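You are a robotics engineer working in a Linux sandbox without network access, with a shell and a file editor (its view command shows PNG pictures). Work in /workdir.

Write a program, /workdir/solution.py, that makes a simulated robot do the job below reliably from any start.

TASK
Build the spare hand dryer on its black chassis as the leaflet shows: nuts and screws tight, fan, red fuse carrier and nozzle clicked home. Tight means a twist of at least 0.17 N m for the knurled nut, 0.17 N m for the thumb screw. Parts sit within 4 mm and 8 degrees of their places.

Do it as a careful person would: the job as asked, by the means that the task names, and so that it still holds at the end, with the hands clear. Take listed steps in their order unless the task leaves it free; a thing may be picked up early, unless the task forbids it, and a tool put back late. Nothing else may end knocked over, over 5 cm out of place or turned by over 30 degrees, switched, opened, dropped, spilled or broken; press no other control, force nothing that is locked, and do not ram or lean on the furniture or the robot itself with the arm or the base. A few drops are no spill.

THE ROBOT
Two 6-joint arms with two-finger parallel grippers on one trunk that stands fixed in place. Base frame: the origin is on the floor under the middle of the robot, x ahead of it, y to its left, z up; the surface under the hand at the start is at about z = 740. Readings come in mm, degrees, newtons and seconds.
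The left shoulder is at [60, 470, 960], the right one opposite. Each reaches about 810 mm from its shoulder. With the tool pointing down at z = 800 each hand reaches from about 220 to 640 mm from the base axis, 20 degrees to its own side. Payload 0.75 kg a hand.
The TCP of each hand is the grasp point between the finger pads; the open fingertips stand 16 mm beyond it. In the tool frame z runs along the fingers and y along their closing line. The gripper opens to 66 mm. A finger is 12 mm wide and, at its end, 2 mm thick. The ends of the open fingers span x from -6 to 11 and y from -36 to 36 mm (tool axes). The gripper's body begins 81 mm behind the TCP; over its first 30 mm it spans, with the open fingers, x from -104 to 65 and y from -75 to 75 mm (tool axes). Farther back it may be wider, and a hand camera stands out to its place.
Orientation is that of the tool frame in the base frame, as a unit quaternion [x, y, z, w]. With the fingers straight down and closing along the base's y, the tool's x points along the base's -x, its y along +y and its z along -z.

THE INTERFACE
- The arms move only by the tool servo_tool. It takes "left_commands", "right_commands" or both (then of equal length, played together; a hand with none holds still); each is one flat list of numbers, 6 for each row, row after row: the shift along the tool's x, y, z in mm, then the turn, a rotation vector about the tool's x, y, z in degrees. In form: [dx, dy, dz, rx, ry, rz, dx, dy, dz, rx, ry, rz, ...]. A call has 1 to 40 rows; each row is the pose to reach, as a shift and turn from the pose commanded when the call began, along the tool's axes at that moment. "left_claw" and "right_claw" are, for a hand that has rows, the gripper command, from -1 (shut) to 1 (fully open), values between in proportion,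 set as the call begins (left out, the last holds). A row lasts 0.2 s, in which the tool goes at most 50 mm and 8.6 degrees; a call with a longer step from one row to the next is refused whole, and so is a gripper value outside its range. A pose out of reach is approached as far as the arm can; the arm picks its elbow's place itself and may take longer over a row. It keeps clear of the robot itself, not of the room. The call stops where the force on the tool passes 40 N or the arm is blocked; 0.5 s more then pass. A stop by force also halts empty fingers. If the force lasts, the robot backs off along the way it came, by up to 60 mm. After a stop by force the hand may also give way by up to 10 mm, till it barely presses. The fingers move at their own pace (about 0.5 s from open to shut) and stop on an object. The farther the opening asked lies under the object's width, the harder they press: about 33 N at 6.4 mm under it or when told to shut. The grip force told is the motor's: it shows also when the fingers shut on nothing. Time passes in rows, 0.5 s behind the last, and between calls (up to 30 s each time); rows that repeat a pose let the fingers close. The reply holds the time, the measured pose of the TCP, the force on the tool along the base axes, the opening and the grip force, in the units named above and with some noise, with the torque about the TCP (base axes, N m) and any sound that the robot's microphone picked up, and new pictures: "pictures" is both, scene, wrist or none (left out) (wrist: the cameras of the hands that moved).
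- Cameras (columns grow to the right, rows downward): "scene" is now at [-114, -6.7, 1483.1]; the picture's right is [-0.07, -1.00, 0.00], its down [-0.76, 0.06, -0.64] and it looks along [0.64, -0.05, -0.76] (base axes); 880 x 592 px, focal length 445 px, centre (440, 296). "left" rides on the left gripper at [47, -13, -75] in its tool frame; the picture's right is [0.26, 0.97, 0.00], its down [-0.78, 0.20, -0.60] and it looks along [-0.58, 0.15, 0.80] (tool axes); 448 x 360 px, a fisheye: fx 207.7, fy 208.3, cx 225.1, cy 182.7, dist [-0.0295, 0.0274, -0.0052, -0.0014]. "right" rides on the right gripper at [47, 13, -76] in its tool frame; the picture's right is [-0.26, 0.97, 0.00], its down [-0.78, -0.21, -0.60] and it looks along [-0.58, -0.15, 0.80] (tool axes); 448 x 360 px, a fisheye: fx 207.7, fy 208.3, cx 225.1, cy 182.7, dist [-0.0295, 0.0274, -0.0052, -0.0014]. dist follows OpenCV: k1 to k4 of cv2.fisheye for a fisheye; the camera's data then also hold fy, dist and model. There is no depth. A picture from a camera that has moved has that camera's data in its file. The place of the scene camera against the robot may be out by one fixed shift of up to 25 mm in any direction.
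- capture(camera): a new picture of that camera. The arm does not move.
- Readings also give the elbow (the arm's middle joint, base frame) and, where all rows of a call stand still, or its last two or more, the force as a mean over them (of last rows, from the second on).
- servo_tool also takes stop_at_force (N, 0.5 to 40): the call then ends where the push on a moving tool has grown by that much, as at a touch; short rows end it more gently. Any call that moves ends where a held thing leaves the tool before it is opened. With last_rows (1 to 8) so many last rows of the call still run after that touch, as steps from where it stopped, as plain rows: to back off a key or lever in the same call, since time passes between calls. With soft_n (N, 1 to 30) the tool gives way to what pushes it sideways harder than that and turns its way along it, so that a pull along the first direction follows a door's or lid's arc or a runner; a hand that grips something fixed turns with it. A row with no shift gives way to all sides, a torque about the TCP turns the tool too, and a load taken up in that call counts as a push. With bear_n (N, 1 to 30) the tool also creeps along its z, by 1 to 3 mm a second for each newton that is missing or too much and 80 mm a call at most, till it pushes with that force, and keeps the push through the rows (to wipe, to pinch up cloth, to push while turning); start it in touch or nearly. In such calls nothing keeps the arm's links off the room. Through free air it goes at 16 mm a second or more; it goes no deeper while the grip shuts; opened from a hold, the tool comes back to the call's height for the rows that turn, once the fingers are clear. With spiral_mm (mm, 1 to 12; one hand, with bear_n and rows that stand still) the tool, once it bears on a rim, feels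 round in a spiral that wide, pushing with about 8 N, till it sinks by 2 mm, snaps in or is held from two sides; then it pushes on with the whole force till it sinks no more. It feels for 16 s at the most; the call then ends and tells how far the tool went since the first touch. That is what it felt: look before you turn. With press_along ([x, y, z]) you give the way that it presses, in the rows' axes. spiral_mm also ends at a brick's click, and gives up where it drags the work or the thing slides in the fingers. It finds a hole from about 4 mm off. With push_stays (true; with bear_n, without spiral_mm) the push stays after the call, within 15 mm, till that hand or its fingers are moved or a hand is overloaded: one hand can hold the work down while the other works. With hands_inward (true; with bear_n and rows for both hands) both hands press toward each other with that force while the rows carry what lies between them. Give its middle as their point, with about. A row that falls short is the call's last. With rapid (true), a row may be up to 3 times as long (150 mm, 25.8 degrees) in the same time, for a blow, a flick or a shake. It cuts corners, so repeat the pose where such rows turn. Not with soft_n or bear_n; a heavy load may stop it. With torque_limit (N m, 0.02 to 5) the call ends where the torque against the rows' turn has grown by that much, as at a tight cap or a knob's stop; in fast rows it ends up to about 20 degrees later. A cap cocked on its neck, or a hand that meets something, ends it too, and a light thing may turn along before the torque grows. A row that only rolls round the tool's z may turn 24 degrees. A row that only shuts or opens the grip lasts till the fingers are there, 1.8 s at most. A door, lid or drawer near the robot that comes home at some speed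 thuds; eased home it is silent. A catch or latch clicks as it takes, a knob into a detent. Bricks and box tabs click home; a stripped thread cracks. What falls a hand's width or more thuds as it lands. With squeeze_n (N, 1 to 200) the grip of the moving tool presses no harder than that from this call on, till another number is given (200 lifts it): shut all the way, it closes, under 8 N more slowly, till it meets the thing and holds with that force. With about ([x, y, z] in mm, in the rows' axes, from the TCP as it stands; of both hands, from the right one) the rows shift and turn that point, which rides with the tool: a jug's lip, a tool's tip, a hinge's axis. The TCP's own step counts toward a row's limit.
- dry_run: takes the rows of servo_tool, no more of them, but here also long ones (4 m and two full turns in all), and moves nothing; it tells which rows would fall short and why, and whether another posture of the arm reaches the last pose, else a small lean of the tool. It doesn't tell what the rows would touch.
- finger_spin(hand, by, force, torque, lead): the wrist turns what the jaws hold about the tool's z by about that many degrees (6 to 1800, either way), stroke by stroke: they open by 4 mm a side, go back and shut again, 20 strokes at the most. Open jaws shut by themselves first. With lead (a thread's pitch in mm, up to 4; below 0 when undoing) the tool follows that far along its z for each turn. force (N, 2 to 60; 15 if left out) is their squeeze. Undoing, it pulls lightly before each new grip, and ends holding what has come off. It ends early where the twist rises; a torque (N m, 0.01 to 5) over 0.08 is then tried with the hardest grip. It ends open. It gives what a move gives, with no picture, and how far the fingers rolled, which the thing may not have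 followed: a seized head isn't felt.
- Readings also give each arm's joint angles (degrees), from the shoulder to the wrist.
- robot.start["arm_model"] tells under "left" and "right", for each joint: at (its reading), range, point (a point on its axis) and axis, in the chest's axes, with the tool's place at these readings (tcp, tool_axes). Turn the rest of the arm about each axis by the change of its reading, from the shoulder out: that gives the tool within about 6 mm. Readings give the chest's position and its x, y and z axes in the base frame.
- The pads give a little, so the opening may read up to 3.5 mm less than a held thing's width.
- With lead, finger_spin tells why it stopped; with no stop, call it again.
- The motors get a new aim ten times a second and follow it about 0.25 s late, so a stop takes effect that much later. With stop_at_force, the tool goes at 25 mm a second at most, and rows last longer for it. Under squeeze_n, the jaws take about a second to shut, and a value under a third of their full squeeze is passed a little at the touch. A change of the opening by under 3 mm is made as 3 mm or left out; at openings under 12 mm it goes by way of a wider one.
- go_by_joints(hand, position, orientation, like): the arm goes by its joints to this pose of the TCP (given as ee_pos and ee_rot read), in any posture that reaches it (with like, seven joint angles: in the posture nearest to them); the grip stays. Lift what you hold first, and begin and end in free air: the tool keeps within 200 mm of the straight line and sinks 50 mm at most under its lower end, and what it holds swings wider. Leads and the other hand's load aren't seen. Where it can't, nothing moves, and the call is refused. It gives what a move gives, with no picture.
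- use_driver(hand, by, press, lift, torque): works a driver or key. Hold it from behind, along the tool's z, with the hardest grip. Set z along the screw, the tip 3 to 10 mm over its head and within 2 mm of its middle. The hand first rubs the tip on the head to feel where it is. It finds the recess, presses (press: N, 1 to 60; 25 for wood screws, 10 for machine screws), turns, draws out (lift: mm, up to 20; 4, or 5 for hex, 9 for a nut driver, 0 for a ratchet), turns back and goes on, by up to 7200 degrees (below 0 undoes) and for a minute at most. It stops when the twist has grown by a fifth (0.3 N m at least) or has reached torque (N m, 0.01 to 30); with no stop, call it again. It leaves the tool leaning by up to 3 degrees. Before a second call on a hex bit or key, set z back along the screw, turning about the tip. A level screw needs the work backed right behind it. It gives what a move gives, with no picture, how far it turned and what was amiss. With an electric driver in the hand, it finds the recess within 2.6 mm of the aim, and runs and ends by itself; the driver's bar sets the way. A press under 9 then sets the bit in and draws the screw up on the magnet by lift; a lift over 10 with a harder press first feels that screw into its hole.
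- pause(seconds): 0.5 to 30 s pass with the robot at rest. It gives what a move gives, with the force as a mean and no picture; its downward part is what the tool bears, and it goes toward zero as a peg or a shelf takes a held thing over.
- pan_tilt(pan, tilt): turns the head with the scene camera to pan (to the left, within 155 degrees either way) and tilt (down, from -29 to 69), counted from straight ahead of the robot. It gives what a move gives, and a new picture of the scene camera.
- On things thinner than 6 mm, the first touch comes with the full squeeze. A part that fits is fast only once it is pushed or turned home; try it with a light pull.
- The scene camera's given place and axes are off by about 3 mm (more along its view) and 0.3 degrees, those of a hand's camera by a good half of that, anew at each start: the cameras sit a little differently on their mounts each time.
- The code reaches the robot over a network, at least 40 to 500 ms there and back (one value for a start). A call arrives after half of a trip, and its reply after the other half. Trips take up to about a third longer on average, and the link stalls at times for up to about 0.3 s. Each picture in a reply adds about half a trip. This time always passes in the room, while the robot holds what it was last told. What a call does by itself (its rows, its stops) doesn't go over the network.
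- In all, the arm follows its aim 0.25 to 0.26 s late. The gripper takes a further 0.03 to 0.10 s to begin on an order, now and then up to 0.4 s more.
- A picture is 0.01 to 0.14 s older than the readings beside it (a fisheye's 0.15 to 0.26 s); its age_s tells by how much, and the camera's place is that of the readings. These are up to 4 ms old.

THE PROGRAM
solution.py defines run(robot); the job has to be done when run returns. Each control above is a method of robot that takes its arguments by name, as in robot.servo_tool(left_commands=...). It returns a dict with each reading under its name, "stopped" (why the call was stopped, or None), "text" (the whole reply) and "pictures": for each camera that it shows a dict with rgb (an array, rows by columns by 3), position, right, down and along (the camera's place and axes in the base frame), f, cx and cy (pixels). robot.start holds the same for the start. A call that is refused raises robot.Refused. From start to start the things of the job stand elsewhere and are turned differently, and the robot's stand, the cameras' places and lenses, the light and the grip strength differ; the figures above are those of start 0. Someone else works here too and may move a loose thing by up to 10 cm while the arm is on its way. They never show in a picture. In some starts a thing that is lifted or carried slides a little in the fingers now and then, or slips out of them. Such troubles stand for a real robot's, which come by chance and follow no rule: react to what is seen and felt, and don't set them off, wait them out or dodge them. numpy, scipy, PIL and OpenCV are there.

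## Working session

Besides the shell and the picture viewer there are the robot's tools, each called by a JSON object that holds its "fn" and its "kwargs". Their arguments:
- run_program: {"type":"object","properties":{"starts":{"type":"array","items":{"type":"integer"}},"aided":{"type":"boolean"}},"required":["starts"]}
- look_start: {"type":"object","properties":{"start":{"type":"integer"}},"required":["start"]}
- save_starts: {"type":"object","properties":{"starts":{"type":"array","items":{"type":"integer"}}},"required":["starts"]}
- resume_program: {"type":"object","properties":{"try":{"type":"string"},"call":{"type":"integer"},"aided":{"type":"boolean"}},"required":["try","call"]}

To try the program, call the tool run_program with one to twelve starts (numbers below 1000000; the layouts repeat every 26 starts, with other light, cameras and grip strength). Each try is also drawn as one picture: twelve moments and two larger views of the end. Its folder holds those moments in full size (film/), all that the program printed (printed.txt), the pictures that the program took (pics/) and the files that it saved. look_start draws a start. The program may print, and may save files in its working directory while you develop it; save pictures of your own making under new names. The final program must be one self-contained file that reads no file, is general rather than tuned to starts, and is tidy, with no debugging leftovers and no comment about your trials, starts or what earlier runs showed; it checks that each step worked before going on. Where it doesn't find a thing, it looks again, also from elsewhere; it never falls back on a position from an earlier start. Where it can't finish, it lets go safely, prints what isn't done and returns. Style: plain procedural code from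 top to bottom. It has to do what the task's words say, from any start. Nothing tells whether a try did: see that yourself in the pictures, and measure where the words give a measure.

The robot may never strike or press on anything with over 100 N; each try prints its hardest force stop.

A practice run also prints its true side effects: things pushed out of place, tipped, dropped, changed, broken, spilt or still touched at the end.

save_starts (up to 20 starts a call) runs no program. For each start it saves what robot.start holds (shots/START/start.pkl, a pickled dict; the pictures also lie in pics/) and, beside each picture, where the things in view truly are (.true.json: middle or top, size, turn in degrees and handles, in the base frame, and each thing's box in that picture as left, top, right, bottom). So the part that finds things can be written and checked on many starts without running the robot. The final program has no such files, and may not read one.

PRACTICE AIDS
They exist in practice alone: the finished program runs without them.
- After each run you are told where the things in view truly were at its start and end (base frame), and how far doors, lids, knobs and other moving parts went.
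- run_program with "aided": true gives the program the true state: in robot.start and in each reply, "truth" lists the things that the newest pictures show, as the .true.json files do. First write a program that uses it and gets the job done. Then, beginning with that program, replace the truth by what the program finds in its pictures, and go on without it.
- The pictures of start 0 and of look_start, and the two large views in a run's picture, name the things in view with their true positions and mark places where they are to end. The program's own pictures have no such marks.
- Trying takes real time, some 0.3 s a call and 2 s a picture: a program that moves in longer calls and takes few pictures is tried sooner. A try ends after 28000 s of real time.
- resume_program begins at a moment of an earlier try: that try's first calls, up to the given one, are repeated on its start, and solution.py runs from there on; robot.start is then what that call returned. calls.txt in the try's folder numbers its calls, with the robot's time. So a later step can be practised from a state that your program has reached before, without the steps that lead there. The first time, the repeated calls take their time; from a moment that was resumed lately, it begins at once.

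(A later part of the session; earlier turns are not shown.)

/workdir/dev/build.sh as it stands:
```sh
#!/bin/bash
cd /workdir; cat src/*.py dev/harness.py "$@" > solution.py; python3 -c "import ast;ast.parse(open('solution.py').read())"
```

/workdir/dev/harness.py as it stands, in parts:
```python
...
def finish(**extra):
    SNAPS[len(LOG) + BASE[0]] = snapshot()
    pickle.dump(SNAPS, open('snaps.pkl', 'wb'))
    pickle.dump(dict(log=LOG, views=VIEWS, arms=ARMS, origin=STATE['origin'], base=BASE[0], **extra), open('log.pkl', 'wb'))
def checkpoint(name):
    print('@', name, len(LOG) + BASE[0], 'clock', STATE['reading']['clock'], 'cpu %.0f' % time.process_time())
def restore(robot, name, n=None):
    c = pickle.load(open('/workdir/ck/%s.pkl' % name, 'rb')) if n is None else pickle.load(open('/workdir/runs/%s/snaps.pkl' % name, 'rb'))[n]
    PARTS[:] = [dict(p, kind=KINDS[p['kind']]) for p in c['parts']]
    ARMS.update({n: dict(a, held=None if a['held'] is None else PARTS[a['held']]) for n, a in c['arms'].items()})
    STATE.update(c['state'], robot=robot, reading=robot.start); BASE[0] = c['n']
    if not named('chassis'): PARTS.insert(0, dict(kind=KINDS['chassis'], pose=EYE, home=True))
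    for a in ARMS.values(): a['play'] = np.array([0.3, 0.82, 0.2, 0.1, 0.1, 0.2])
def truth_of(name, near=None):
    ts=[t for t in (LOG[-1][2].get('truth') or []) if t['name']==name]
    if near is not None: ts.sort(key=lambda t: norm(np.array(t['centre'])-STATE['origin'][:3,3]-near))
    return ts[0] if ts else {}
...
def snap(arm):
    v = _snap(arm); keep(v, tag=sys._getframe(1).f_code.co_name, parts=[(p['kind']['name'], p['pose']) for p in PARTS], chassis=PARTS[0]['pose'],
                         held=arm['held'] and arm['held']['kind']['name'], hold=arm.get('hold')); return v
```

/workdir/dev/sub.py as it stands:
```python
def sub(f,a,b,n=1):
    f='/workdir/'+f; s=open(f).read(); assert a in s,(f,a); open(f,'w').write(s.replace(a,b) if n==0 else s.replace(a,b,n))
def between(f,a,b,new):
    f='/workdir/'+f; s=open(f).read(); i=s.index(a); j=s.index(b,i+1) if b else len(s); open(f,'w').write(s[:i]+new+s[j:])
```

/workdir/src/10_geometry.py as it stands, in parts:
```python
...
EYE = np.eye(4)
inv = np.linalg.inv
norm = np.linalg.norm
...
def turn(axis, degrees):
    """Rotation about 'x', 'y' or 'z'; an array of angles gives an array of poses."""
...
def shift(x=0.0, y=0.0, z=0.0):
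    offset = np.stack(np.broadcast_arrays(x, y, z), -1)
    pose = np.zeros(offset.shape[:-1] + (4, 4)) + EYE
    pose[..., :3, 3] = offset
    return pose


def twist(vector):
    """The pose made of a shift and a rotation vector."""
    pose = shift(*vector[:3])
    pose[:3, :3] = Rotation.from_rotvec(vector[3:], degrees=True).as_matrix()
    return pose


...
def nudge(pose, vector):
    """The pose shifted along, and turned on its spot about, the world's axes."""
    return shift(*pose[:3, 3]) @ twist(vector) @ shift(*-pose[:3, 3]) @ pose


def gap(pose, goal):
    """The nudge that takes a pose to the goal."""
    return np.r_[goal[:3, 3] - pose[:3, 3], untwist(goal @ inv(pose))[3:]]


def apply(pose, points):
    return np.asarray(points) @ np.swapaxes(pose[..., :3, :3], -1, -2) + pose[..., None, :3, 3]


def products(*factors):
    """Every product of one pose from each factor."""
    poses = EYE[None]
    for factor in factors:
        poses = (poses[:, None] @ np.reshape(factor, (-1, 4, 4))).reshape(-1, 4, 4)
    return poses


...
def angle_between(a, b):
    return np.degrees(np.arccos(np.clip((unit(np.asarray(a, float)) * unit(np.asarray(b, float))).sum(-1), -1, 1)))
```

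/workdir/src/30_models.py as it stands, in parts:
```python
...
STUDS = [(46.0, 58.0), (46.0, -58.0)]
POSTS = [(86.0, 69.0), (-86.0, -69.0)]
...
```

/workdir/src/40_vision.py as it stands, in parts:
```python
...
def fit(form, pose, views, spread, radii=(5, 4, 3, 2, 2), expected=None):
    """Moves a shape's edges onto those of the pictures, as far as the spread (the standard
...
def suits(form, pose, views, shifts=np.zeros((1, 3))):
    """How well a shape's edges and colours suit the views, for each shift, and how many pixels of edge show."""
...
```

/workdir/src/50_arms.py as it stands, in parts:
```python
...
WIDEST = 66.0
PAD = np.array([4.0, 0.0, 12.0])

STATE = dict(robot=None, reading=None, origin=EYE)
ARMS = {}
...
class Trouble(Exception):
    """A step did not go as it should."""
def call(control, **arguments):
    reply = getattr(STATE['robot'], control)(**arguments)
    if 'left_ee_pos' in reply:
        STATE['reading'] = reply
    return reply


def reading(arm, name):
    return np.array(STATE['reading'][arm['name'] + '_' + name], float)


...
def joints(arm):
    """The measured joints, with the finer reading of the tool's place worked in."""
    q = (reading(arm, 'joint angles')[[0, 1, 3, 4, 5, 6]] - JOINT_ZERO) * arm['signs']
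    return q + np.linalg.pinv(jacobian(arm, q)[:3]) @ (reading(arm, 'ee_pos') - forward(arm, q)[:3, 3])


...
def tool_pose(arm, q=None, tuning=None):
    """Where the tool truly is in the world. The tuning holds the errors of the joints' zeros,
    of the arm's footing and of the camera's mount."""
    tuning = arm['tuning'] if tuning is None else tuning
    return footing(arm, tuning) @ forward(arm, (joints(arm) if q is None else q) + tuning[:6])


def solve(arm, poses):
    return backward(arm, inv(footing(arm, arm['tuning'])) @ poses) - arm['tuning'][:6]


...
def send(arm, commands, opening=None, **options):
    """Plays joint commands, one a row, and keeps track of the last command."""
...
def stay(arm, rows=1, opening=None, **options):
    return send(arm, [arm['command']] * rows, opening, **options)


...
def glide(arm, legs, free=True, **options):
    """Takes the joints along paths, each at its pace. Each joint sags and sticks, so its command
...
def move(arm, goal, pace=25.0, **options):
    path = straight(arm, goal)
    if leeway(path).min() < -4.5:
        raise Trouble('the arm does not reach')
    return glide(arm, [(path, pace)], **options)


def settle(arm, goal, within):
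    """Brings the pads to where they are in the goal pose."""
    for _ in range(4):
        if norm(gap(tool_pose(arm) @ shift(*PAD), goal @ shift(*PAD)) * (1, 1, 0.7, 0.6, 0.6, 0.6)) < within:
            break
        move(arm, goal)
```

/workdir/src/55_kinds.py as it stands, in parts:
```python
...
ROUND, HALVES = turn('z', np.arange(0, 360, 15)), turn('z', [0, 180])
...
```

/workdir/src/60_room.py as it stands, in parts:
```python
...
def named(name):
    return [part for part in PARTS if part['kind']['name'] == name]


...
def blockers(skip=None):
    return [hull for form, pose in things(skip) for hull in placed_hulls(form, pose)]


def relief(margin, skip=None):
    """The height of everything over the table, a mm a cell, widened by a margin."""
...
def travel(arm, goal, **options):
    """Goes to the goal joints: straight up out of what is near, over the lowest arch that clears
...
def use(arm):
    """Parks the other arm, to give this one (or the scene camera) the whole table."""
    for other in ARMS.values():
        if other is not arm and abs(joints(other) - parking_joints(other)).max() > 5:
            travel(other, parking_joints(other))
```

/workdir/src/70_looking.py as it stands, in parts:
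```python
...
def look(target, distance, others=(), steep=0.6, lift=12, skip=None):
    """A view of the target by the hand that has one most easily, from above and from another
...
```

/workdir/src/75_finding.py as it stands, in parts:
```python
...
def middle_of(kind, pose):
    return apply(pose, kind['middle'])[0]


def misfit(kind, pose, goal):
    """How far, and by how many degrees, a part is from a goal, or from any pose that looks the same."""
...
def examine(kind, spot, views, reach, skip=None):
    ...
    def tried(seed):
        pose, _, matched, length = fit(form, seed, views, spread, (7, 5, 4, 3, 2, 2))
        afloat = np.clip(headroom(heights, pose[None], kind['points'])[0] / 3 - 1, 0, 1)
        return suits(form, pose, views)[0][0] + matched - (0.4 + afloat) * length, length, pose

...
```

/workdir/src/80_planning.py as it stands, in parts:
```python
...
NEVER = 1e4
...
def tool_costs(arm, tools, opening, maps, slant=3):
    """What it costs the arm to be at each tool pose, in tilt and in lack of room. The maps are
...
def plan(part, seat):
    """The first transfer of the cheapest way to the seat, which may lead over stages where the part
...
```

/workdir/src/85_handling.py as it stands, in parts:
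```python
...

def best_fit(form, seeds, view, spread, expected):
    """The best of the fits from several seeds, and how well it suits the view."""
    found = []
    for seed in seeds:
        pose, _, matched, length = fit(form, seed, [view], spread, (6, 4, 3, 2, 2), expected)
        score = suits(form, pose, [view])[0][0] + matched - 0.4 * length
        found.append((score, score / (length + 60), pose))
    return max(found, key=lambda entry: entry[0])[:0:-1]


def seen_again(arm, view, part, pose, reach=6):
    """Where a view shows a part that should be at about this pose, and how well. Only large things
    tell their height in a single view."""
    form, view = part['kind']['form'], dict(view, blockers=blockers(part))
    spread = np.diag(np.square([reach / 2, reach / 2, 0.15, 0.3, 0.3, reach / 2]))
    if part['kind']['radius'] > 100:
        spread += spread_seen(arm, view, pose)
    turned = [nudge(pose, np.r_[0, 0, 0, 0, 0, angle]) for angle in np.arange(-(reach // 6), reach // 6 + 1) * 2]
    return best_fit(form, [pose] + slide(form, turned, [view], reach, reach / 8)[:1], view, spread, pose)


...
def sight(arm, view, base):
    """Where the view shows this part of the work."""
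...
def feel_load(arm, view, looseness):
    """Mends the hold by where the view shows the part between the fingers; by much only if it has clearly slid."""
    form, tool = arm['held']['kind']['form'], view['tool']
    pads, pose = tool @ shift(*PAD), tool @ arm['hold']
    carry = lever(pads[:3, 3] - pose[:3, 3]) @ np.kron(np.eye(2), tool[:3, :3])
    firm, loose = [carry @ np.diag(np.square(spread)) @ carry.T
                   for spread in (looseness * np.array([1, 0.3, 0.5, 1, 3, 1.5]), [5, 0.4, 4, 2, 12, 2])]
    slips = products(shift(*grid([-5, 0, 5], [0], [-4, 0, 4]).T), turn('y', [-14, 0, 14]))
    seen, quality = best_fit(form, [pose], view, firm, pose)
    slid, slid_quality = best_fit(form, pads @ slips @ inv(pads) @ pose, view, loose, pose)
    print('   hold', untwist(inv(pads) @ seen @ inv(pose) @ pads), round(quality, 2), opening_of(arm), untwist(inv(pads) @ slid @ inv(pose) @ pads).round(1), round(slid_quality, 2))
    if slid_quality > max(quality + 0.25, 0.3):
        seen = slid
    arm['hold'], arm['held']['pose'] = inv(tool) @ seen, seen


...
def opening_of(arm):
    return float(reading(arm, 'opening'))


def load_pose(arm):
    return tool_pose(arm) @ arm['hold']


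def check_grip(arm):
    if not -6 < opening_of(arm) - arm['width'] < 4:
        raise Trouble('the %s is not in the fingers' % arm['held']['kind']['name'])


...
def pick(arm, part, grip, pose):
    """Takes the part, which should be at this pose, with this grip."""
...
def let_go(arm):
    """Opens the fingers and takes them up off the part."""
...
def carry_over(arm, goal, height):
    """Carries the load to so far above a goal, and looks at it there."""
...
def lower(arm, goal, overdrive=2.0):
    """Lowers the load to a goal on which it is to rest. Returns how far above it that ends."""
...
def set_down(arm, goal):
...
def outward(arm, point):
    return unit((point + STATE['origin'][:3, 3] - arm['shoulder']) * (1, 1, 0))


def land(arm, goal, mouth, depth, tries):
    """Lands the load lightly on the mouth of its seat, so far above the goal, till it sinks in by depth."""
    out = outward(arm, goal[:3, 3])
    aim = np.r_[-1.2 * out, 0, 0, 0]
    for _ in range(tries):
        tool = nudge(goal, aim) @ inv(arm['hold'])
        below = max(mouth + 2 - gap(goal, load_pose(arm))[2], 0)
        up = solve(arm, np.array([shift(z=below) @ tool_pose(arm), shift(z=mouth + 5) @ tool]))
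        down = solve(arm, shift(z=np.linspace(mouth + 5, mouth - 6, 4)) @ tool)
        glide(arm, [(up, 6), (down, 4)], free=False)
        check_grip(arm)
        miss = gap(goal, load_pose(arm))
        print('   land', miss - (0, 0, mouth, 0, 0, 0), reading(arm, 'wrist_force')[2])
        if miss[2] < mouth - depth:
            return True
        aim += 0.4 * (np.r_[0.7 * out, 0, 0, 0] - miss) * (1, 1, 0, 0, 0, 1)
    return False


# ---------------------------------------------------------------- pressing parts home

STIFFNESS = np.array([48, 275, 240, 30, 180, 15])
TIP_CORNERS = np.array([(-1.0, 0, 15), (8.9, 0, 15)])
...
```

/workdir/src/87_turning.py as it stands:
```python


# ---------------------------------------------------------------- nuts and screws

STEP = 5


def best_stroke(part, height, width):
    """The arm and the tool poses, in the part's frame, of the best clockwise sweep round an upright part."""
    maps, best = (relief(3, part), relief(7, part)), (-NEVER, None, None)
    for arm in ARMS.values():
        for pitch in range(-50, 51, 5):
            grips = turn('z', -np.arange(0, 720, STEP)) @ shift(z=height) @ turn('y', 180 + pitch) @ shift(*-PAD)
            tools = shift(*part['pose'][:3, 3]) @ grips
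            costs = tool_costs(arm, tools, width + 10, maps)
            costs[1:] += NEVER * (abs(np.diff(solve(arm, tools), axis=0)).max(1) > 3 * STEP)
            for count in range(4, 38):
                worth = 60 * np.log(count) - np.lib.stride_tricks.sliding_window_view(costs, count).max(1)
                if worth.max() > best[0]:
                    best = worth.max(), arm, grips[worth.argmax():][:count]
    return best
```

{"fn": "resume_program", "kwargs": {"try": "027_start0", "call": 208, "aided": true}}

```text
start 0: the program ran to its end; ended at 729 s after 67 calls; force stops 0; side effects: none; picture: runs/032_start0/film.png
truly, at the start (base frame, mm): motor middle [508.0, 186.0, 774.0], turned -6.0 degrees; dryer cover middle [547.0, -397.0, 802.0], turned -13.0 degrees; heater cassette middle [395.0, 118.0, 777.0], turned -90.0 degrees; sensor board middle [463.0, 356.0, 746.0], turned 15.0 degrees; air filter middle [317.0, 250.0, 777.0], turned -29.0 degrees; capacitor middle [500.0, 246.0, 775.0], turned -152.0 degrees; motor mount middle [328.0, -167.0, 755.0], turned -133.0 degrees; motor mount middle [337.0, 8.0, 755.0], turned 116.0 degrees; fan wheel middle [575.0, 94.0, 758.0], turned 167.0 degrees; fuse carrier middle [646.0, 109.0, 756.0], turned 141.0 degrees; nozzle middle [360.0, -375.0, 762.0], turned -90.0 degrees; knurled nut middle [627.0, 201.0, 756.0], turned -52.0 degrees; thumb screw middle [348.0, -59.0, 760.0], turned -27.0 degrees; knurled nut middle [497.0, 47.0, 756.0], turned -100.0 degrees; thumb screw middle [360.0, -283.0, 764.0], turned 90.0 degrees; grey work board middle [485.0, -70.0, 751.0], turned -90.0 degrees
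truly, at the end (base frame, mm): motor middle [567.0, -69.0, 802.0], turned -90.0 degrees; dryer cover middle [547.0, -397.0, 802.0], turned -13.0 degrees; heater cassette middle [395.0, 118.0, 777.0], turned -90.0 degrees; sensor board middle [463.0, 356.0, 746.0], turned 15.0 degrees; air filter middle [317.0, 250.0, 777.0], turned -28.0 degrees; capacitor middle [500.0, 246.0, 775.0], turned -152.0 degrees; fan wheel middle [567.0, -69.0, 823.0], turned 123.0 degrees; fuse carrier middle [646.0, 109.0, 756.0], turned 141.0 degrees; nozzle middle [360.0, -375.0, 762.0], turned -90.0 degrees; knurled nut middle [627.0, 201.0, 756.0], turned -52.0 degrees; thumb screw middle [348.0, -59.0, 760.0], turned -27.0 degrees; knurled nut middle [497.0, 47.0, 756.0], turned -100.0 degrees; thumb screw middle [360.0, -283.0, 764.0], turned 90.0 degrees; dryer chassis middle [520.0, -70.0, 795.0], turned -90.0 degrees; grey work board middle [485.0, -70.0, 751.0], turned -90.0 degrees; hand dryer leaflet middle [815.0, -84.0, 873.0], turned -86.0 degrees
fan wheel 167 left False
   seen [ 0.01 -0.32  0.02 -0.    0.   -0.13] 2.15
   at [ 0.14  0.08  0.27  0.12 -0.01 -0.01]
   hold [-0.84 -0.01 -0.92 -0.25 -0.19 -0.2 ] 2.21 55.0 [-0.6 -0.1 -1.3 -0.1  0.5  0.1] 2.27
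   hold [ 0.04  0.01 -0.12 -0.01 -0.11 -0.  ] 2.73 55.0 [ 0.3 -0.1 -0.5  0.2  0.9  0.1] 2.78
   lowered [ 0.21  0.45 -0.13  0.14 -0.18 -0.02] [-7.6  9.   6.5]
fan wheel 26 right True
   seen [ 0.35 -0.74 -0.01 -0.   -0.03  0.42] 1.74
   at [ 2.14 -1.74 -0.17 -0.06  0.03 -0.43]
   hold [-0.71 -0.12 -0.49  0.18 -0.31 -0.11] 1.71 55.0 [-0.5 -0.  -1.   0.   0.6 -0.2] 1.76
   hold [ 0.03 -0.02 -0.04  0.05  0.4  -0.03] 1.77 55.0 [ 0.2 -0.  -0.3  0.5  0.7 -0.2] 1.8
   sight chassis [ 0.47  0.06 -0.16  0.01  0.14  0.08] 2.23
   land [ 1.42  0.18 -0.54  0.66 -0.76 -0.06] 5.2
   land [ 0.03  0.64 -2.46  0.16 -0.87 -0.02] 3.7
   lowered [ 0.59  0.76  2.06  0.15 -0.6   0.23] [-9.4 -7.2  3.5]
{'name': 'fan wheel', 'centre': [567.0, -69.0, 824.0], 'size': [56.0, 56.0, 19.0], 'yaw': 123.0, 'tilt': 0, 'foot_top_z': [814.0, 833.0]}
@ fan 258 clock 698.3 cpu 5
press right 25.0000002457424 [ 39.68 -28.86  43.95  -4.14  47.71  12.48]
[-0.08  0.09 -0.02 -0.02  0.02  0.2 ] 1.8421520593538963
[0.   0.13 0.09 0.03 0.03 0.  ]
0 [ 2.1   0.09 -0.75  0.1  -0.63  0.14] [2.4 1.9 6.1] [] 
5 [ 3.03  0.2  -0.79  0.34 -0.77 -0.07] [ 5.6  4.4 10.9] [] 
10 [ 2.89  0.27 -1.11  0.49 -0.72 -0.06] [ 6.3  7.  14.7] [] 
#268 heard: snap
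15 [ 1.75  0.13 -2.27  0.42 -0.33 -0.14] [ 4.   3.  18.5] ['heard: snap'] ['stopped', 'text', 'clock', 'chest position', 'chest axes', 'head pan, tilt', 'heard', 'truth', 'pictures']
20 [ 1.67  0.25 -2.48  0.46 -0.38 -0.11] [ 2.4  3.5 21.8] [] 
25 [ 1.69  0.46 -2.68  0.5  -0.42 -0.23] [ 2.3  1.9 27.6] [] 
30 [ 1.    0.34 -2.86  0.48 -0.18 -0.23] [-10.7  -9.6  28.2] [] 
{'name': 'fan wheel', 'centre': [567.0, -69.0, 823.0], 'size': [56.0, 56.0, 19.0], 'yaw': 123.0, 'tilt': 0, 'foot_top_z': [813.0, 832.0]} {'name': 'dryer chassis', 'centre': [520.0, -70.0, 795.0], 'size': [171.0, 201.0, 92.0], 'yaw': -90.0, 'tilt': 0, 'foot_top_z': [749.0, 841.0]}
@ pressed 275 clock 728.7 cpu 6
```

```bash
cd /workdir; cut -c1-250 runs/032_start0/printed.txt | head -20
```

```text
fan wheel 167 left False
   seen [ 0.01 -0.32  0.02 -0.    0.   -0.13] 2.15
   at [ 0.14  0.08  0.27  0.12 -0.01 -0.01]
   hold [-0.84 -0.01 -0.92 -0.25 -0.19 -0.2 ] 2.21 55.0 [-0.6 -0.1 -1.3 -0.1  0.5  0.1] 2.27
   hold [ 0.04  0.01 -0.12 -0.01 -0.11 -0.  ] 2.73 55.0 [ 0.3 -0.1 -0.5  0.2  0.9  0.1] 2.78
   lowered [ 0.21  0.45 -0.13  0.14 -0.18 -0.02] [-7.6  9.   6.5]
fan wheel 26 right True
   seen [ 0.35 -0.74 -0.01 -0.   -0.03  0.42] 1.74
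   at [ 2.14 -1.74 -0.17 -0.06  0.03 -0.43]
   hold [-0.71 -0.12 -0.49  0.18 -0.31 -0.11] 1.71 55.0 [-0.5 -0.  -1.   0.   0.6 -0.2] 1.76
   hold [ 0.03 -0.02 -0.04  0.05  0.4  -0.03] 1.77 55.0 [ 0.2 -0.  -0.3  0.5  0.7 -0.2] 1.8
   sight chassis [ 0.47  0.06 -0.16  0.01  0.14  0.08] 2.23
   land [ 1.42  0.18 -0.54  0.66 -0.76 -0.06] 5.2
   land [ 0.03  0.64 -2.46  0.16 -0.87 -0.02] 3.7
   lowered [ 0.59  0.76  2.06  0.15 -0.6   0.23] [-9.4 -7.2  3.5]
{'name': 'fan wheel', 'centre': [567.0, -69.0, 824.0], 'size': [56.0, 56.0, 19.0], 'yaw': 123.0, 'tilt': 0, 'foot_top_z': [814.0, 833.0]}
@ fan 258 clock 698.3 cpu 5
press right 25.0000002457424 [ 39.68 -28.86  43.95  -4.14  47.71  12.48]
[-0.08  0.09 -0.02 -0.02  0.02  0.2 ] 1.8421520593538963
[0.   0.13 0.09 0.03 0.03 0.  ]
```

```bash
cd /workdir; python3 - <<'EOF'
exec(open('/workdir/dev/sub.py').read())
between('src/85_handling.py',"\n\n# ---------------------------------------------------------------- pressing parts home",None,"")
between('src/85_handling.py',"def land(",None,'''def land(arm, goal, mouth, offsets):
    """Lands the load lightly on the mouth of its seat, so far above the goal, once for each offset
    from the middle, till it sinks in."""
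    out = outward(arm, goal[:3, 3])
    aim = np.r_[-1.2 * out, 0, 0, 0]
    for x, y in offsets:
        tool = nudge(goal, aim + (x, y, 0, 0, 0, 0)) @ inv(arm['hold'])
        below = max(mouth + 2 - gap(goal, load_pose(arm))[2], 0)
        up = solve(arm, np.array([shift(z=below) @ tool_pose(arm), shift(z=mouth + 5) @ tool]))
        down = solve(arm, shift(z=np.linspace(mouth + 5, mouth - 6, 4)) @ tool)
        glide(arm, [(up, 6), (down, 4)], free=False)
        check_grip(arm)
        miss = gap(goal, load_pose(arm))
        print('   land', miss - (0, 0, mouth, 0, 0, 0), reading(arm, 'wrist_force')[2])
        if miss[2] < mouth - 2:
            return True
        aim += 0.4 * (np.r_[0.7 * out + (x, y, 0), 0, 0, 0] - miss) * (1, 1, 0, 0, 0, 1)
    return False
''')
sub('src/50_arms.py',"STATE = dict(robot=None, reading=None, origin=EYE)","STATE = dict(robot=None, reading=None, origin=EYE, scene=None, clicks=0)")
sub('src/50_arms.py',"        STATE['reading'] = reply\n","        STATE['reading'] = reply\n    STATE['clicks'] += 'snap' in str(reply.get('heard'))\n")
EOF
git mv 2>/dev/null; rm src/87_turning.py; cat > src/87_fastening.py <<'EOF'


# ---------------------------------------------------------------- clicking parts home

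STIFFNESS = np.array([48, 275, 240, 30, 180, 15])   # of the joints, N m a radian
TIP_CORNERS = np.array([(-1.0, 0, 15), (8.9, 0, 15)])


def best_pressing(point):
    """The arm and the tool pose that set a corner of the shut fingertips on a point, and that corner."""
    maps, best = (relief(3), relief(9)), (NEVER, None, None, None)
    tools = products(ROUND, turn('y', np.arange(135, 226, 5)))
    corners = TIP_CORNERS[apply(tools, TIP_CORNERS)[..., 2].argmin(1)]
    tools = shift(*point) @ tools @ shift(*-corners.T)
    for arm in ARMS.values():
        costs = tool_costs(arm, shift(z=6) @ tools, 0, maps) + 0.5 * abs(solve(arm, tools)[:, 3])
        if costs.min() < best[0]:
            best = costs.min(), arm, tools[costs.argmin()], corners[costs.argmin()]
    if best[1] is None:
        raise Trouble('no hand can press there')
    return best[1:]


def lean_for(arm, point):
    """How far each joint's command must lead for a point of the tool to press straight down with a newton."""
    heights = apply(tool_pose(arm, joints(arm) + np.r_[np.zeros((1, 6)), 0.01 * np.eye(6)]), point)[:, 0, 2]
    return np.degrees(np.degrees(heights[0] - heights[1:]) / 10 / STIFFNESS)


def click(part, step):
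    """Presses on the middle of a part, ever harder, till it clicks."""
    arm, tool, corner = best_pressing(apply(part['pose'], (0, 0, step['top']))[0])
    use(arm)
    travel(arm, solve(arm, shift(z=22) @ tool), opening=40)
    seen, quality = seen_again(arm, snap(arm), part, part['pose'])
    if quality < 0.3:
        raise Trouble('the %s is not where it was' % step['name'])
    tool = shift(*gap(part['pose'], seen)[:2]) @ tool
    stay(arm, opening=0)
    settle(arm, shift(z=6) @ tool, 1.5)
    move(arm, shift(z=-3) @ tool, 4, free=False)
    command, lean, clicks = arm['command'], lean_for(arm, corner), STATE['clicks']
    for force in range(5, 35, 5):
        stopped = send(arm, command + np.linspace(force - 4, force, 4)[:, None] * lean)['stopped']
        miss = gap(tool @ shift(*corner), tool_pose(arm) @ shift(*corner))
        print('   press', force, miss[:3], reading(arm, 'wrist_force'))
        if stopped or STATE['clicks'] > clicks or norm(miss[:3]) > 7:
            break
    if not stopped:
        send(arm, np.linspace(arm['command'], command, 7)[1:])
    move(arm, shift(z=25) @ tool_pose(arm), 10)
    stay(arm, opening=WIDEST)
    part['fast'] = STATE['clicks'] > clicks


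# ---------------------------------------------------------------- tightening nuts and screws

STEP = 5
PITCH = 1.0
FIRM_TWIST = 0.26   # as the wrist reads it, with about 0.07 N m of its own friction


def best_stroke(part, height, width):
    """The arm and the tool poses, in the part's frame, of the best clockwise sweep round an upright part."""
    maps, best = (relief(3, part), relief(7, part)), (-NEVER / 2, None, None)
    for arm in ARMS.values():
        for pitch in range(-50, 51, 5):
            grips = turn('z', -np.arange(0, 720, STEP)) @ shift(z=height) @ turn('y', 180 + pitch) @ shift(*-PAD)
            tools = shift(*part['pose'][:3, 3]) @ grips
            costs = tool_costs(arm, tools, width + 10, maps)
            costs[1:] += NEVER * (abs(np.diff(solve(arm, tools), axis=0)).max(1) > 3 * STEP)
            for count in range(4, 38):
                worth = 60 * np.log(count) - np.lib.stride_tricks.sliding_window_view(costs, count).max(1)
                if worth.max() > best[0]:
                    best = worth.max(), arm, grips[worth.argmax():][:count]
    if best[1] is None:
        raise Trouble('no hand can turn the %s' % part['kind']['name'])
    return best[1:]


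def twist_felt(arm):
    """The upright torque against the tool, from the roll joint, which has the least friction."""
    along = tool_pose(arm)[:3, 2]
    return reading(arm, 'ft_torque') @ along / along[2]


def stroke(arm, tools, stride):
    """Turns what the fingers hold through the tool poses, feeling the twist after each stride of them,
    till it is firm or the fingers wander. Returns how many poses were passed, and the twist."""
    for first in range(1, len(tools), stride):
        last = min(first + stride, len(tools))
        glide(arm, [(solve(arm, tools[first:last]), 20)], free=False)
        wander = norm(gap(tools[last - 1] @ shift(*PAD), tool_pose(arm) @ shift(*PAD))[:2])
        if twist_felt(arm) > FIRM_TWIST - 0.04 or wander > 3:
            break
    print('   stroke', last, round(twist_felt(arm), 2), round(wander, 1), opening_of(arm))
    return last, twist_felt(arm)


def tighten(part, step):
    """Turns a nut or screw down, stroke by stroke, till two fresh grips in a row meet a firm twist."""
    kind, base = part['kind'], named(step['base'])[0]
    height, width = apply(kind['grips'][0], PAD)[0, 2], kind['widths'][0]
    proud, firm, turned = gap(seat_of(step), part['pose'])[2], 0, 0
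    part['pose'] = seat_of(step)
    arm, grips = best_stroke(part, height, width)
    print('   turning', arm['name'], len(grips), angle_between(grips[0][:3, 2], (0, 0, -1)).round())
    use(arm)
    travel(arm, solve(arm, shift(*part['pose'][:3, 3]) @ shift(z=proud + 20) @ grips[0]), opening=width + 11)
    while firm < 2:
        view = snap(arm)
        seat = sight(arm, view, base) @ step['seat']
        seen, _, matched, length = fit(kind['form'], shift(z=proud) @ seat, [view], [0.7, 0.7, 2, 0.5, 0.5, 1])
        if matched < 0.3 * length:
            raise Trouble('the %s does not show on its thread' % step['name'])
        print('   proud', round(proud, 1), gap(seat, seen)[:3], round(matched / length, 2))
        proud += 0.5 * (gap(seat, seen)[2] - proud)
        part['pose'] = shift(z=proud) @ seat_of(step)
        if turned > 360 * (step['rest'] - proud + 3) / PITCH:
            raise Trouble('the %s does not go down its thread' % step['name'])
        tools = shift(*seen[:2, 3], seat[2, 3] + proud) @ grips
        settle(arm, tools[0], 1.5)
        stay(arm, opening=0)
        if not -6 < opening_of(arm) - width < 4:
            raise Trouble('the fingers missed the %s' % step['name'])
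        passed, twist_met = stroke(arm, shift(z=-1) @ tools, 3 if proud < 1.2 or firm else len(tools))
        firm = firm + 1 if twist_met > FIRM_TWIST and passed <= 4 else 0
        stay(arm, opening=width + 11)
        glide(arm, [(solve(arm, tools[passed - 1::-1]), 20)])
        turned += STEP * passed
        proud -= STEP * (passed - 1) / 360 * PITCH
    move(arm, shift(z=25) @ tool_pose(arm), 10)
    part['fast'] = proud < 1.5
EOF
cat > src/90_steps.py <<'EOF'


# ---------------------------------------------------------------- the leaflet's steps

def make_step(name, base, seat, mouth, rest=0.0, fasten=None, top=None):
    """The seat is the part's pose in its base's frame. Coming down, the part meets the mouth of the seat so far
    above that, and stays at rest till it is fastened. A click takes a press on its top."""
    return dict(name=name, base=base, seat=seat, mouth=mouth, rest=rest, fasten=fasten, top=top)


POCKET = 6.0
STEPS = [*[make_step('motor mount', 'chassis', shift(*stud, 16), 26) for stud in STUDS],
         make_step('motor', 'chassis', shift(46, 0, 28) @ turn('z', 90), 14),
         *[make_step('knurled nut', 'chassis', shift(*stud, 31.2), 10.3, 6.3, tighten) for stud in STUDS],
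         make_step('fan wheel', 'chassis', shift(46, 0, 64), 13.5, 1.5, click, 15.7),
         make_step('air filter', 'chassis', shift(-28.2, -66, POCKET), 16 - POCKET),
         make_step('heater cassette', 'chassis', shift(-32.2, 0, POCKET) @ turn('z', 90), 16 - POCKET),
         make_step('fuse carrier', 'chassis', shift(-68.2, 60, POCKET) @ turn('z', 90), 16 - POCKET, 1.5, click, 27.8),
         make_step('capacitor', 'chassis', shift(-14.2, 62, POCKET), 16 - POCKET),
         make_step('sensor board', 'chassis', shift(-76.2, 0, POCKET) @ turn('z', 90), 16 - POCKET),
         make_step('cover', 'chassis', shift(z=3), 13),
         *[make_step('thumb screw', 'cover', shift(*post, 80.8), 10.8, 6.3, tighten) for post in POSTS],
         make_step('nozzle', 'cover', shift(-36, 0, 92) @ turn('z', 90), 15, 1.5, click, 26)]
# Where to land a part, from the seat's middle: there first, then in widening rings.
LANDINGS = [[(0, 0)] * 4] + [radius * ROUND[first::4, :2, 0] for radius, first in [(0.8, 0), (0.8, 2), (1.7, 1), (2.5, 3)]]


def seat_of(step):
    return named(step['base'])[0]['pose'] @ step['seat']


def fetch(part, step):
    """Takes the part in a grip that suits its seat, over stages if need be. Returns the arm and
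    the look-alike of the seat to bring it to."""
    for _ in range(5):
        cost, arm, grip, start, end, is_seat = plan(part, seat_of(step))
        print('  plan', round(cost), arm['name'], is_seat, angle_between((end @ part['kind']['grips'][grip])[:3, 2], (0, 0, -1)).round())
        if cost >= NEVER:
            break
        pick(arm, part, grip, start)
        if is_seat:
            return arm, inv(seat_of(step)) @ end
        set_down(arm, end)
    raise Trouble('no hand can bring the %s to its place' % step['name'])


def insert(part, step):
    """Brings a part to its seat and leaves it there."""
    arm, alike = fetch(part, step)
    base = named(step['base'])[0]
    for offsets in LANDINGS:
        view = carry_over(arm, seat_of(step) @ alike, step['mouth'] + 10)
        goal = (base['pose'] if step['name'] == 'cover' else sight(arm, view, base)) @ step['seat'] @ alike
        if land(arm, goal, step['mouth'], offsets):
            lower(arm, shift(z=step['rest']) @ goal)
            let_go(arm)
            return
    raise Trouble('the %s does not go into its place' % step['name'])


def check_seat(part, step):
    """Looks from several sides whether the part sits in its seat, or rests over it."""
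    kind, base, views = part['kind'], named(step['base'])[0], []
    for count in range(4):
        view = look(middle_of(kind, seat_of(step)), 125 + 1.3 * kind['radius'], views, 0.15, 12 + kind['radius'] / 8, part)
        if step['name'] != 'cover':
            seen = sight(ARMS[view['hand']], view, base)
            view['pose'] = base['pose'] @ inv(seen) @ view['pose']
        views.append(dict(view, blockers=blockers(part)))
        if count:
            seeds = shift(z=np.linspace(0, step['mouth'], 5)) @ seat_of(step)
            pose, quality = best_fit(kind['form'], seeds, views, [2, 2, 6, 4, 4, 4], None)
            proud = gap(seat_of(step), pose)[2]
            off, angle = misfit(kind, pose, shift(z=np.clip(proud, 0, step['rest'])) @ seat_of(step))
            print('   seat', gap(seat_of(step), pose), round(quality, 2), round(off, 1), round(angle, 1))
            if quality > 0.3 and off < 3 and angle < 6:
                part.update(pose=pose, home=True)
                return
    raise Trouble('the %s does not sit in its place' % step['name'])
EOF
python3 - <<'EOF'
exec(open('/workdir/dev/sub.py').read())
sub('src/85_handling.py',"def best_fit(form, seeds, view, spread, expected):","def best_fit(form, seeds, views, spread, expected):")
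sub('src/85_handling.py',"how well it suits the view.","how well it suits the views.")
sub('src/85_handling.py',"fit(form, seed, [view], spread, (6, 4, 3, 2, 2), expected)","fit(form, seed, views, spread, (6, 4, 3, 2, 2), expected)")
sub('src/85_handling.py',"suits(form, pose, [view])[0][0] + matched","suits(form, pose, views)[0][0] + matched")
sub('src/85_handling.py',"reach / 8)[:1], view, spread, pose)","reach / 8)[:1], [view], spread, pose)")
sub('src/85_handling.py',"best_fit(form, [pose], view, firm, pose)","best_fit(form, [pose], [view], firm, pose)")
sub('src/85_handling.py',"inv(pads) @ pose, view, loose, pose)","inv(pads) @ pose, [view], loose, pose)")
EOF
cat > dev/x9.py <<'EOF'
def run(robot):
    try:
        restore(robot,'032_start0',275)
        for step in STEPS[6:12]:
            part=named(step['name'])[0]; print(step['name'])
            insert(part,step); snap(min(ARMS.values(),key=lambda a:tool_pose(a)[2,3])); print(truth_of(step['name'])); checkpoint('in')
            try: check_seat(part,step)
            except Trouble as t: print(t); part['home']=True
            if step['fasten']: step['fasten'](part,step); print(part['fast']); snap(min(ARMS.values(),key=lambda a:tool_pose(a)[2,3])); print(truth_of(step['name']))
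            checkpoint('done')
    except Exception: traceback.print_exc(file=sys.stdout)
    finish()
EOF
dev/build.sh dev/x9.py; cat dev/p1.py
```

```text
exec(open('/workdir/dev/lib.py').read())
restore_ck('019_start0_133')
F=5
SE=[('motor mount',shift(46,58,DECK)),('motor mount',shift(46,-58,DECK)),('motor',shift(46,0,DECK+12)@turn('z',90)),
('knurled nut',shift(46,58,43)),('knurled nut',shift(46,-58,43)),('fan wheel',shift(46,0,63)),('air filter',shift(-28.2,-66,F)),('heater cassette',shift(-32.2,0,F)@turn('z',90)),
('fuse carrier',shift(-68.2,60,F)@turn('z',90)),('capacitor',shift(-14.2,62,F)),('sensor board',shift(-76.2,0,F)@turn('z',90)),('cover',shift(z=3)),
('thumb screw',shift(86,69,94)),('thumb screw',shift(-86,-69,94)),('nozzle',shift(-36,0,100)@turn('z',90))]
for n,seat in SE:
    t=time.time()
    part=min([p for p in named(n) if not p['home']],key=lambda p:plan(p,seat)[0])
    for k in range(5):
        t=time.time()
        c,arm,g,a,b,done=plan(part,seat); K=part['kind']
        tl=lambda p:int(angle_between((p@K['grips'][g])[:3,2],(0,0,-1)))
        print(n,round(c),arm['name'],'w',K['widths'][g],'from',middle_of(K,a).round(),'tilt',tl(a),'to',middle_of(K,b).round(),'up',b[:3,2].round(1),'tilt',tl(b),done,'%.1fs'%(time.time()-t))
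        part['pose']=b
        if done or c>NEVER: break
    part['home']=True; part['pose']=seat
```

{"fn": "resume_program", "kwargs": {"try": "032_start0", "call": 275, "aided": true}}

```text
start 0: the program ran to its end; ended at 1279 s after 225 calls; force stops 0; side effects: none; picture: runs/033_start0/film.png
truly, at the start (base frame, mm): motor middle [508.0, 186.0, 774.0], turned -6.0 degrees; dryer cover middle [547.0, -397.0, 802.0], turned -13.0 degrees; heater cassette middle [395.0, 118.0, 777.0], turned -90.0 degrees; sensor board middle [463.0, 356.0, 746.0], turned 15.0 degrees; air filter middle [317.0, 250.0, 777.0], turned -29.0 degrees; capacitor middle [500.0, 246.0, 775.0], turned -152.0 degrees; motor mount middle [328.0, -167.0, 755.0], turned -133.0 degrees; motor mount middle [337.0, 8.0, 755.0], turned 116.0 degrees; fan wheel middle [575.0, 94.0, 758.0], turned 167.0 degrees; fuse carrier middle [646.0, 109.0, 756.0], turned 141.0 degrees; nozzle middle [360.0, -375.0, 762.0], turned -90.0 degrees; knurled nut middle [627.0, 201.0, 756.0], turned -52.0 degrees; thumb screw middle [348.0, -59.0, 760.0], turned -27.0 degrees; knurled nut middle [497.0, 47.0, 756.0], turned -100.0 degrees; thumb screw middle [360.0, -283.0, 764.0], turned 90.0 degrees; grey work board middle [485.0, -70.0, 751.0], turned -90.0 degrees
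truly, at the end (base frame, mm): motor middle [567.0, -70.0, 802.0], turned -90.0 degrees; dryer cover middle [520.0, -72.0, 807.0], turned -90.0 degrees; heater cassette middle [489.0, -68.0, 786.0], turned -90.0 degrees; sensor board middle [443.0, -70.0, 781.0], turned -90.0 degrees; air filter middle [492.0, -136.0, 781.0], turned -90.0 degrees; capacitor middle [507.0, -9.0, 779.0], turned 51.0 degrees; motor mount middle [566.0, -11.0, 771.0], turned 8.0 degrees; fan wheel middle [567.0, -70.0, 823.0], turned 123.0 degrees; fuse carrier middle [452.0, -10.0, 769.0], turned 89.0 degrees; nozzle middle [360.0, -375.0, 762.0], turned -90.0 degrees; knurled nut middle [627.0, 201.0, 756.0], turned -52.0 degrees; thumb screw middle [348.0, -59.0, 760.0], turned -27.0 degrees; knurled nut middle [497.0, 47.0, 756.0], turned -100.0 degrees; thumb screw middle [360.0, -283.0, 764.0], turned 90.0 degrees; dryer chassis middle [520.0, -70.0, 795.0], turned -90.0 degrees; grey work board middle [485.0, -70.0, 751.0], turned -90.0 degrees
 2.15
   hold [-0.03 -0.01  0.   -0.02  0.14 -0.02] 2.44 22.4 [ 1.1 -0.3 -4.4 -1.3 -0.9 -0.2] 2.85
   sight chassis [-0.46 -0.41 -0.05 -0.06  0.25 -0.07] 1.39
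   land [-0.12  0.55  1.67 -0.28 -0.12 -0.21] 10.8
   land [-1.41  2.7  -7.39  0.36  0.46  0.23] 4.9
   lowered [-0.05 -0.49  2.25 -0.22  0.03 -0.22] [-1.   2.1  6.4]
{'name': 'capacitor', 'centre': [507.0, -9.0, 779.0], 'size': [24.0, 24.0, 52.0], 'yaw': 51.0, 'tilt': 0, 'foot_top_z': [753.0, 805.0]}
@ in 434 clock 1119.5 cpu 16
   sight chassis [-0.06 -0.39  0.19  0.02  0.1  -0.05] 1.01
   sight chassis [ 0.11 -0.42  0.34 -0.09 -0.06 -0.09] 1.7
   seat [ 0.73 -0.94 -1.69 -0.18 -0.57  0.14] 1.47 2.0 0.6
@ done 438 clock 1129.3 cpu 17
sensor board
  plan 187 left False 50.0
   seen [-0.41 -0.18  0.02  0.06 -0.01 -0.18] 1.53
   at [ 0.37  0.08  0.2  -0.2  -0.34 -0.23]
   hold [ 0.08  0.03 -0.1  -0.12  0.1   0.34] 1.69 54.7 [ 0.3 -0.1 -0.5 -0.3  0.3  0.3] 1.69
   hold [ 0.12 -0.01 -0.01 -0.04  0.34 -0.17] 1.54 54.7 [ 0.3 -0.1 -0.4 -0.1  0.5 -0.2] 1.54
   lowered [ 1.13 -1.37  0.1  -0.14 -0.46 -0.07] [-3.4  3.4  4.9]
  plan 0 right True 0.0
   seen [ 0.99  0.23 -0.   -0.02 -0.01 -0.02] 0.77
   at [ 0.45  0.63 -0.47  0.16 -0.04 -0.04]
   hold [-0.01  0.01 -0.01  0.11  0.09 -0.26] 0.73 7.7 [ 0.   0.  -0.1  0.1  0.1 -0.3] 0.73
   hold [ 0.01  0.   -0.01  0.11  0.17  0.18] 0.84 7.7 [ 0.2  0.1 -0.4  0.3  0.   0.3] 0.85
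   sight chassis [-0.44  0.02  0.18 -0.04  0.02  0.25] 2.65
   land [-0.05 -0.36 -4.46  0.02 -0.06  0.02] 2.7
   lowered [-0.33 -0.25 -1.36 -0.36  0.05  0.  ] [-2.9 -4.3  4.4]
{'name': 'sensor board', 'centre': [443.0, -70.0, 781.0], 'size': [60.0, 14.0, 55.0], 'yaw': -90.0, 'tilt': 0, 'foot_top_z': [754.0, 809.0]}
@ in 474 clock 1215.1 cpu 19
   sight chassis [ 0.47 -0.06  0.09 -0.1   0.08 -0.19] 1.42
   sight chassis [-0.69  0.22 -0.11 -0.04 -0.06 -0.05] 1.18
   seat [ 0.5  -0.29 -1.32  0.15 -0.55 -0.07] 1.16 1.4 0.6
@ done 478 clock 1224.2 cpu 20
cover
  plan 9 right True 10.0
   seen [ 0.87 -0.11 -0.6  -0.08 -0.   -0.1 ] 1.37
   at [-0.62  0.69  0.99 -0.03  0.21  0.09]
   hold [-0.73  0.01 -0.58 -0.04 -0.37 -0.08] 0.97 45.1 [-0.8  0.1 -0.9 -0.1 -0.3 -0. ] 1.01
   hold [ 0.03 -0.01 -0.01 -0.1  -0.01 -0.01] 0.97 45.1 [ 0.3 -0.1 -1.3 -1.1 -0.  -0.3] 0.98
   land [-0.14 -4.53 -8.93 -0.35  0.17  0.15] -1.9
   lowered [ 0.04 -3.26 -0.36 -0.31  0.23  0.13] [-11.8 -10.    0.2]
{}
@ in 496 clock 1268.9 cpu 21
   seat [-0.41 -1.27 -0.62  0.71  0.57  0.08] 1.06 2.0 0.9
@ done 500 clock 1278.4 cpu 21
```

```bash
cd /workdir; grep -v "hold\|sight\|  at \|   seen" runs/033_start0/printed.txt | cut -c1-200 | head -70
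```

```text
air filter
  plan 129 left False 0.0
   lowered [ 0.65 -1.78 -0.64 -0.4  -0.38 -0.08] [ 2.4 -5.7  6. ]
  plan 0 right True 0.0
   land [-0.35 -0.16 -5.37  0.28  0.   -0.12] 3.1
   lowered [-0.48  0.03 -2.19 -0.11  0.07  0.03] [-13.2 -11.1   3.2]
{'name': 'air filter', 'centre': [491.0, -136.0, 781.0], 'size': [16.0, 58.0, 56.0], 'yaw': -90.0, 'tilt': 0, 'foot_top_z': [753.0, 809.0]}
@ in 313 clock 811.6 cpu 6
   seat [ 0.27 -0.   -3.44  0.88 -0.23 -0.14] 1.59 3.5 0.9
   seat [-0.54  0.65 -2.92  0.41 -0.36 -0.51] 1.7 3.0 0.7
   seat [-0.78  1.35 -1.35  1.51 -0.38 -0.87] 1.6 1.8 1.8
@ done 321 clock 834.2 cpu 7
heater cassette
  plan 46 right True 30.0
   land [ 0.5  -0.5  -4.57  0.12 -0.16 -0.44] 4.2
   lowered [-0.31 -0.43 -1.97 -0.04  0.    0.05] [-12.   -8.3   3.6]
{'name': 'heater cassette', 'centre': [488.0, -70.0, 781.0], 'size': [70.0, 20.0, 56.0], 'yaw': -90.0, 'tilt': 0, 'foot_top_z': [753.0, 809.0]}
@ in 341 clock 878.2 cpu 8
   seat [-0.02 -0.75 -3.36  0.35  0.1   0.25] 1.66 3.5 0.4
   seat [-0.75 -0.64 -3.07  0.1   0.14  0.53] 1.5 3.2 0.6
   seat [-0.77  0.17 -2.58 -0.62 -0.02  0.46] 1.34 2.7 0.8
@ done 351 clock 916.0 cpu 9
fuse carrier
  plan 269 left False 50.0
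   lowered [-0.11 -0.01  0.11  0.08  0.18  0.29] [-7.   5.3  5.5]
  plan 52 left True 30.0
   land [ 0.98 -0.3  -2.59 -0.35 -0.14  0.16] 6.3
   lowered [ 1.2  -0.38  5.04 -0.08 -0.05  0.23] [-0.7  4.1 10.3]
{'name': 'fuse carrier', 'centre': [452.0, -10.0, 775.0], 'size': [28.0, 14.0, 28.0], 'yaw': 90.0, 'tilt': 1, 'foot_top_z': [761.0, 789.0]}
@ in 389 clock 1010.6 cpu 14
   seat [ 0.69  0.15  5.22 -0.11 -0.04 -0.63] 1.27 3.8 0.6
   seat [ 0.74 -0.55  5.26 -0.41 -0.16 -0.55] 1.24 3.8 0.7
   seat [-0.28 -1.05  5.25 -0.58  0.51 -0.6 ] 1.28 3.9 1.0
the fuse carrier does not sit in its place
   press 5 [ 0.43  0.2  -0.88] [-0.7  0.3  9.1]
   press 10 [ 1.92 -0.4  -2.44] [-0.3  1.5 12.6]
   press 15 [ 0.2  -1.63 -5.41] [-2.7 -1.3 15.5]
#410 heard: snap
   press 20 [-0.76  0.21 -6.66] [ 2.8  3.  18.9]
True
{'name': 'fuse carrier', 'centre': [452.0, -10.0, 769.0], 'size': [28.0, 14.0, 28.0], 'yaw': 89.0, 'tilt': 1, 'foot_top_z': [755.0, 783.0]}
@ done 414 clock 1069.3 cpu 15
capacitor
  plan 27 left True 30.0
   land [-0.12  0.55  1.67 -0.28 -0.12 -0.21] 10.8
   land [-1.41  2.7  -7.39  0.36  0.46  0.23] 4.9
   lowered [-0.05 -0.49  2.25 -0.22  0.03 -0.22] [-1.   2.1  6.4]
{'name': 'capacitor', 'centre': [507.0, -9.0, 779.0], 'size': [24.0, 24.0, 52.0], 'yaw': 51.0, 'tilt': 0, 'foot_top_z': [753.0, 805.0]}
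@ in 434 clock 1119.5 cpu 16
   seat [ 0.73 -0.94 -1.69 -0.18 -0.57  0.14] 1.47 2.0 0.6
@ done 438 clock 1129.3 cpu 17
sensor board
  plan 187 left False 50.0
   lowered [ 1.13 -1.37  0.1  -0.14 -0.46 -0.07] [-3.4  3.4  4.9]
  plan 0 right True 0.0
   land [-0.05 -0.36 -4.46  0.02 -0.06  0.02] 2.7
   lowered [-0.33 -0.25 -1.36 -0.36  0.05  0.  ] [-2.9 -4.3  4.4]
{'name': 'sensor board', 'centre': [443.0, -70.0, 781.0], 'size': [60.0, 14.0, 55.0], 'yaw': -90.0, 'tilt': 0, 'foot_top_z': [754.0, 809.0]}
@ in 474 clock 1215.1 cpu 19
   seat [ 0.5  -0.29 -1.32  0.15 -0.55 -0.07] 1.16 1.4 0.6
@ done 478 clock 1224.2 cpu 20
cover
  plan 9 right True 10.0
   land [-0.14 -4.53 -8.93 -0.35  0.17  0.15] -1.9
   lowered [ 0.04 -3.26 -0.36 -0.31  0.23  0.13] [-11.8 -10.    0.2]
{}
@ in 496 clock 1268.9 cpu 21
   seat [-0.41 -1.27 -0.62  0.71  0.57  0.08] 1.06 2.0 0.9
@ done 500 clock 1278.4 cpu 21
```

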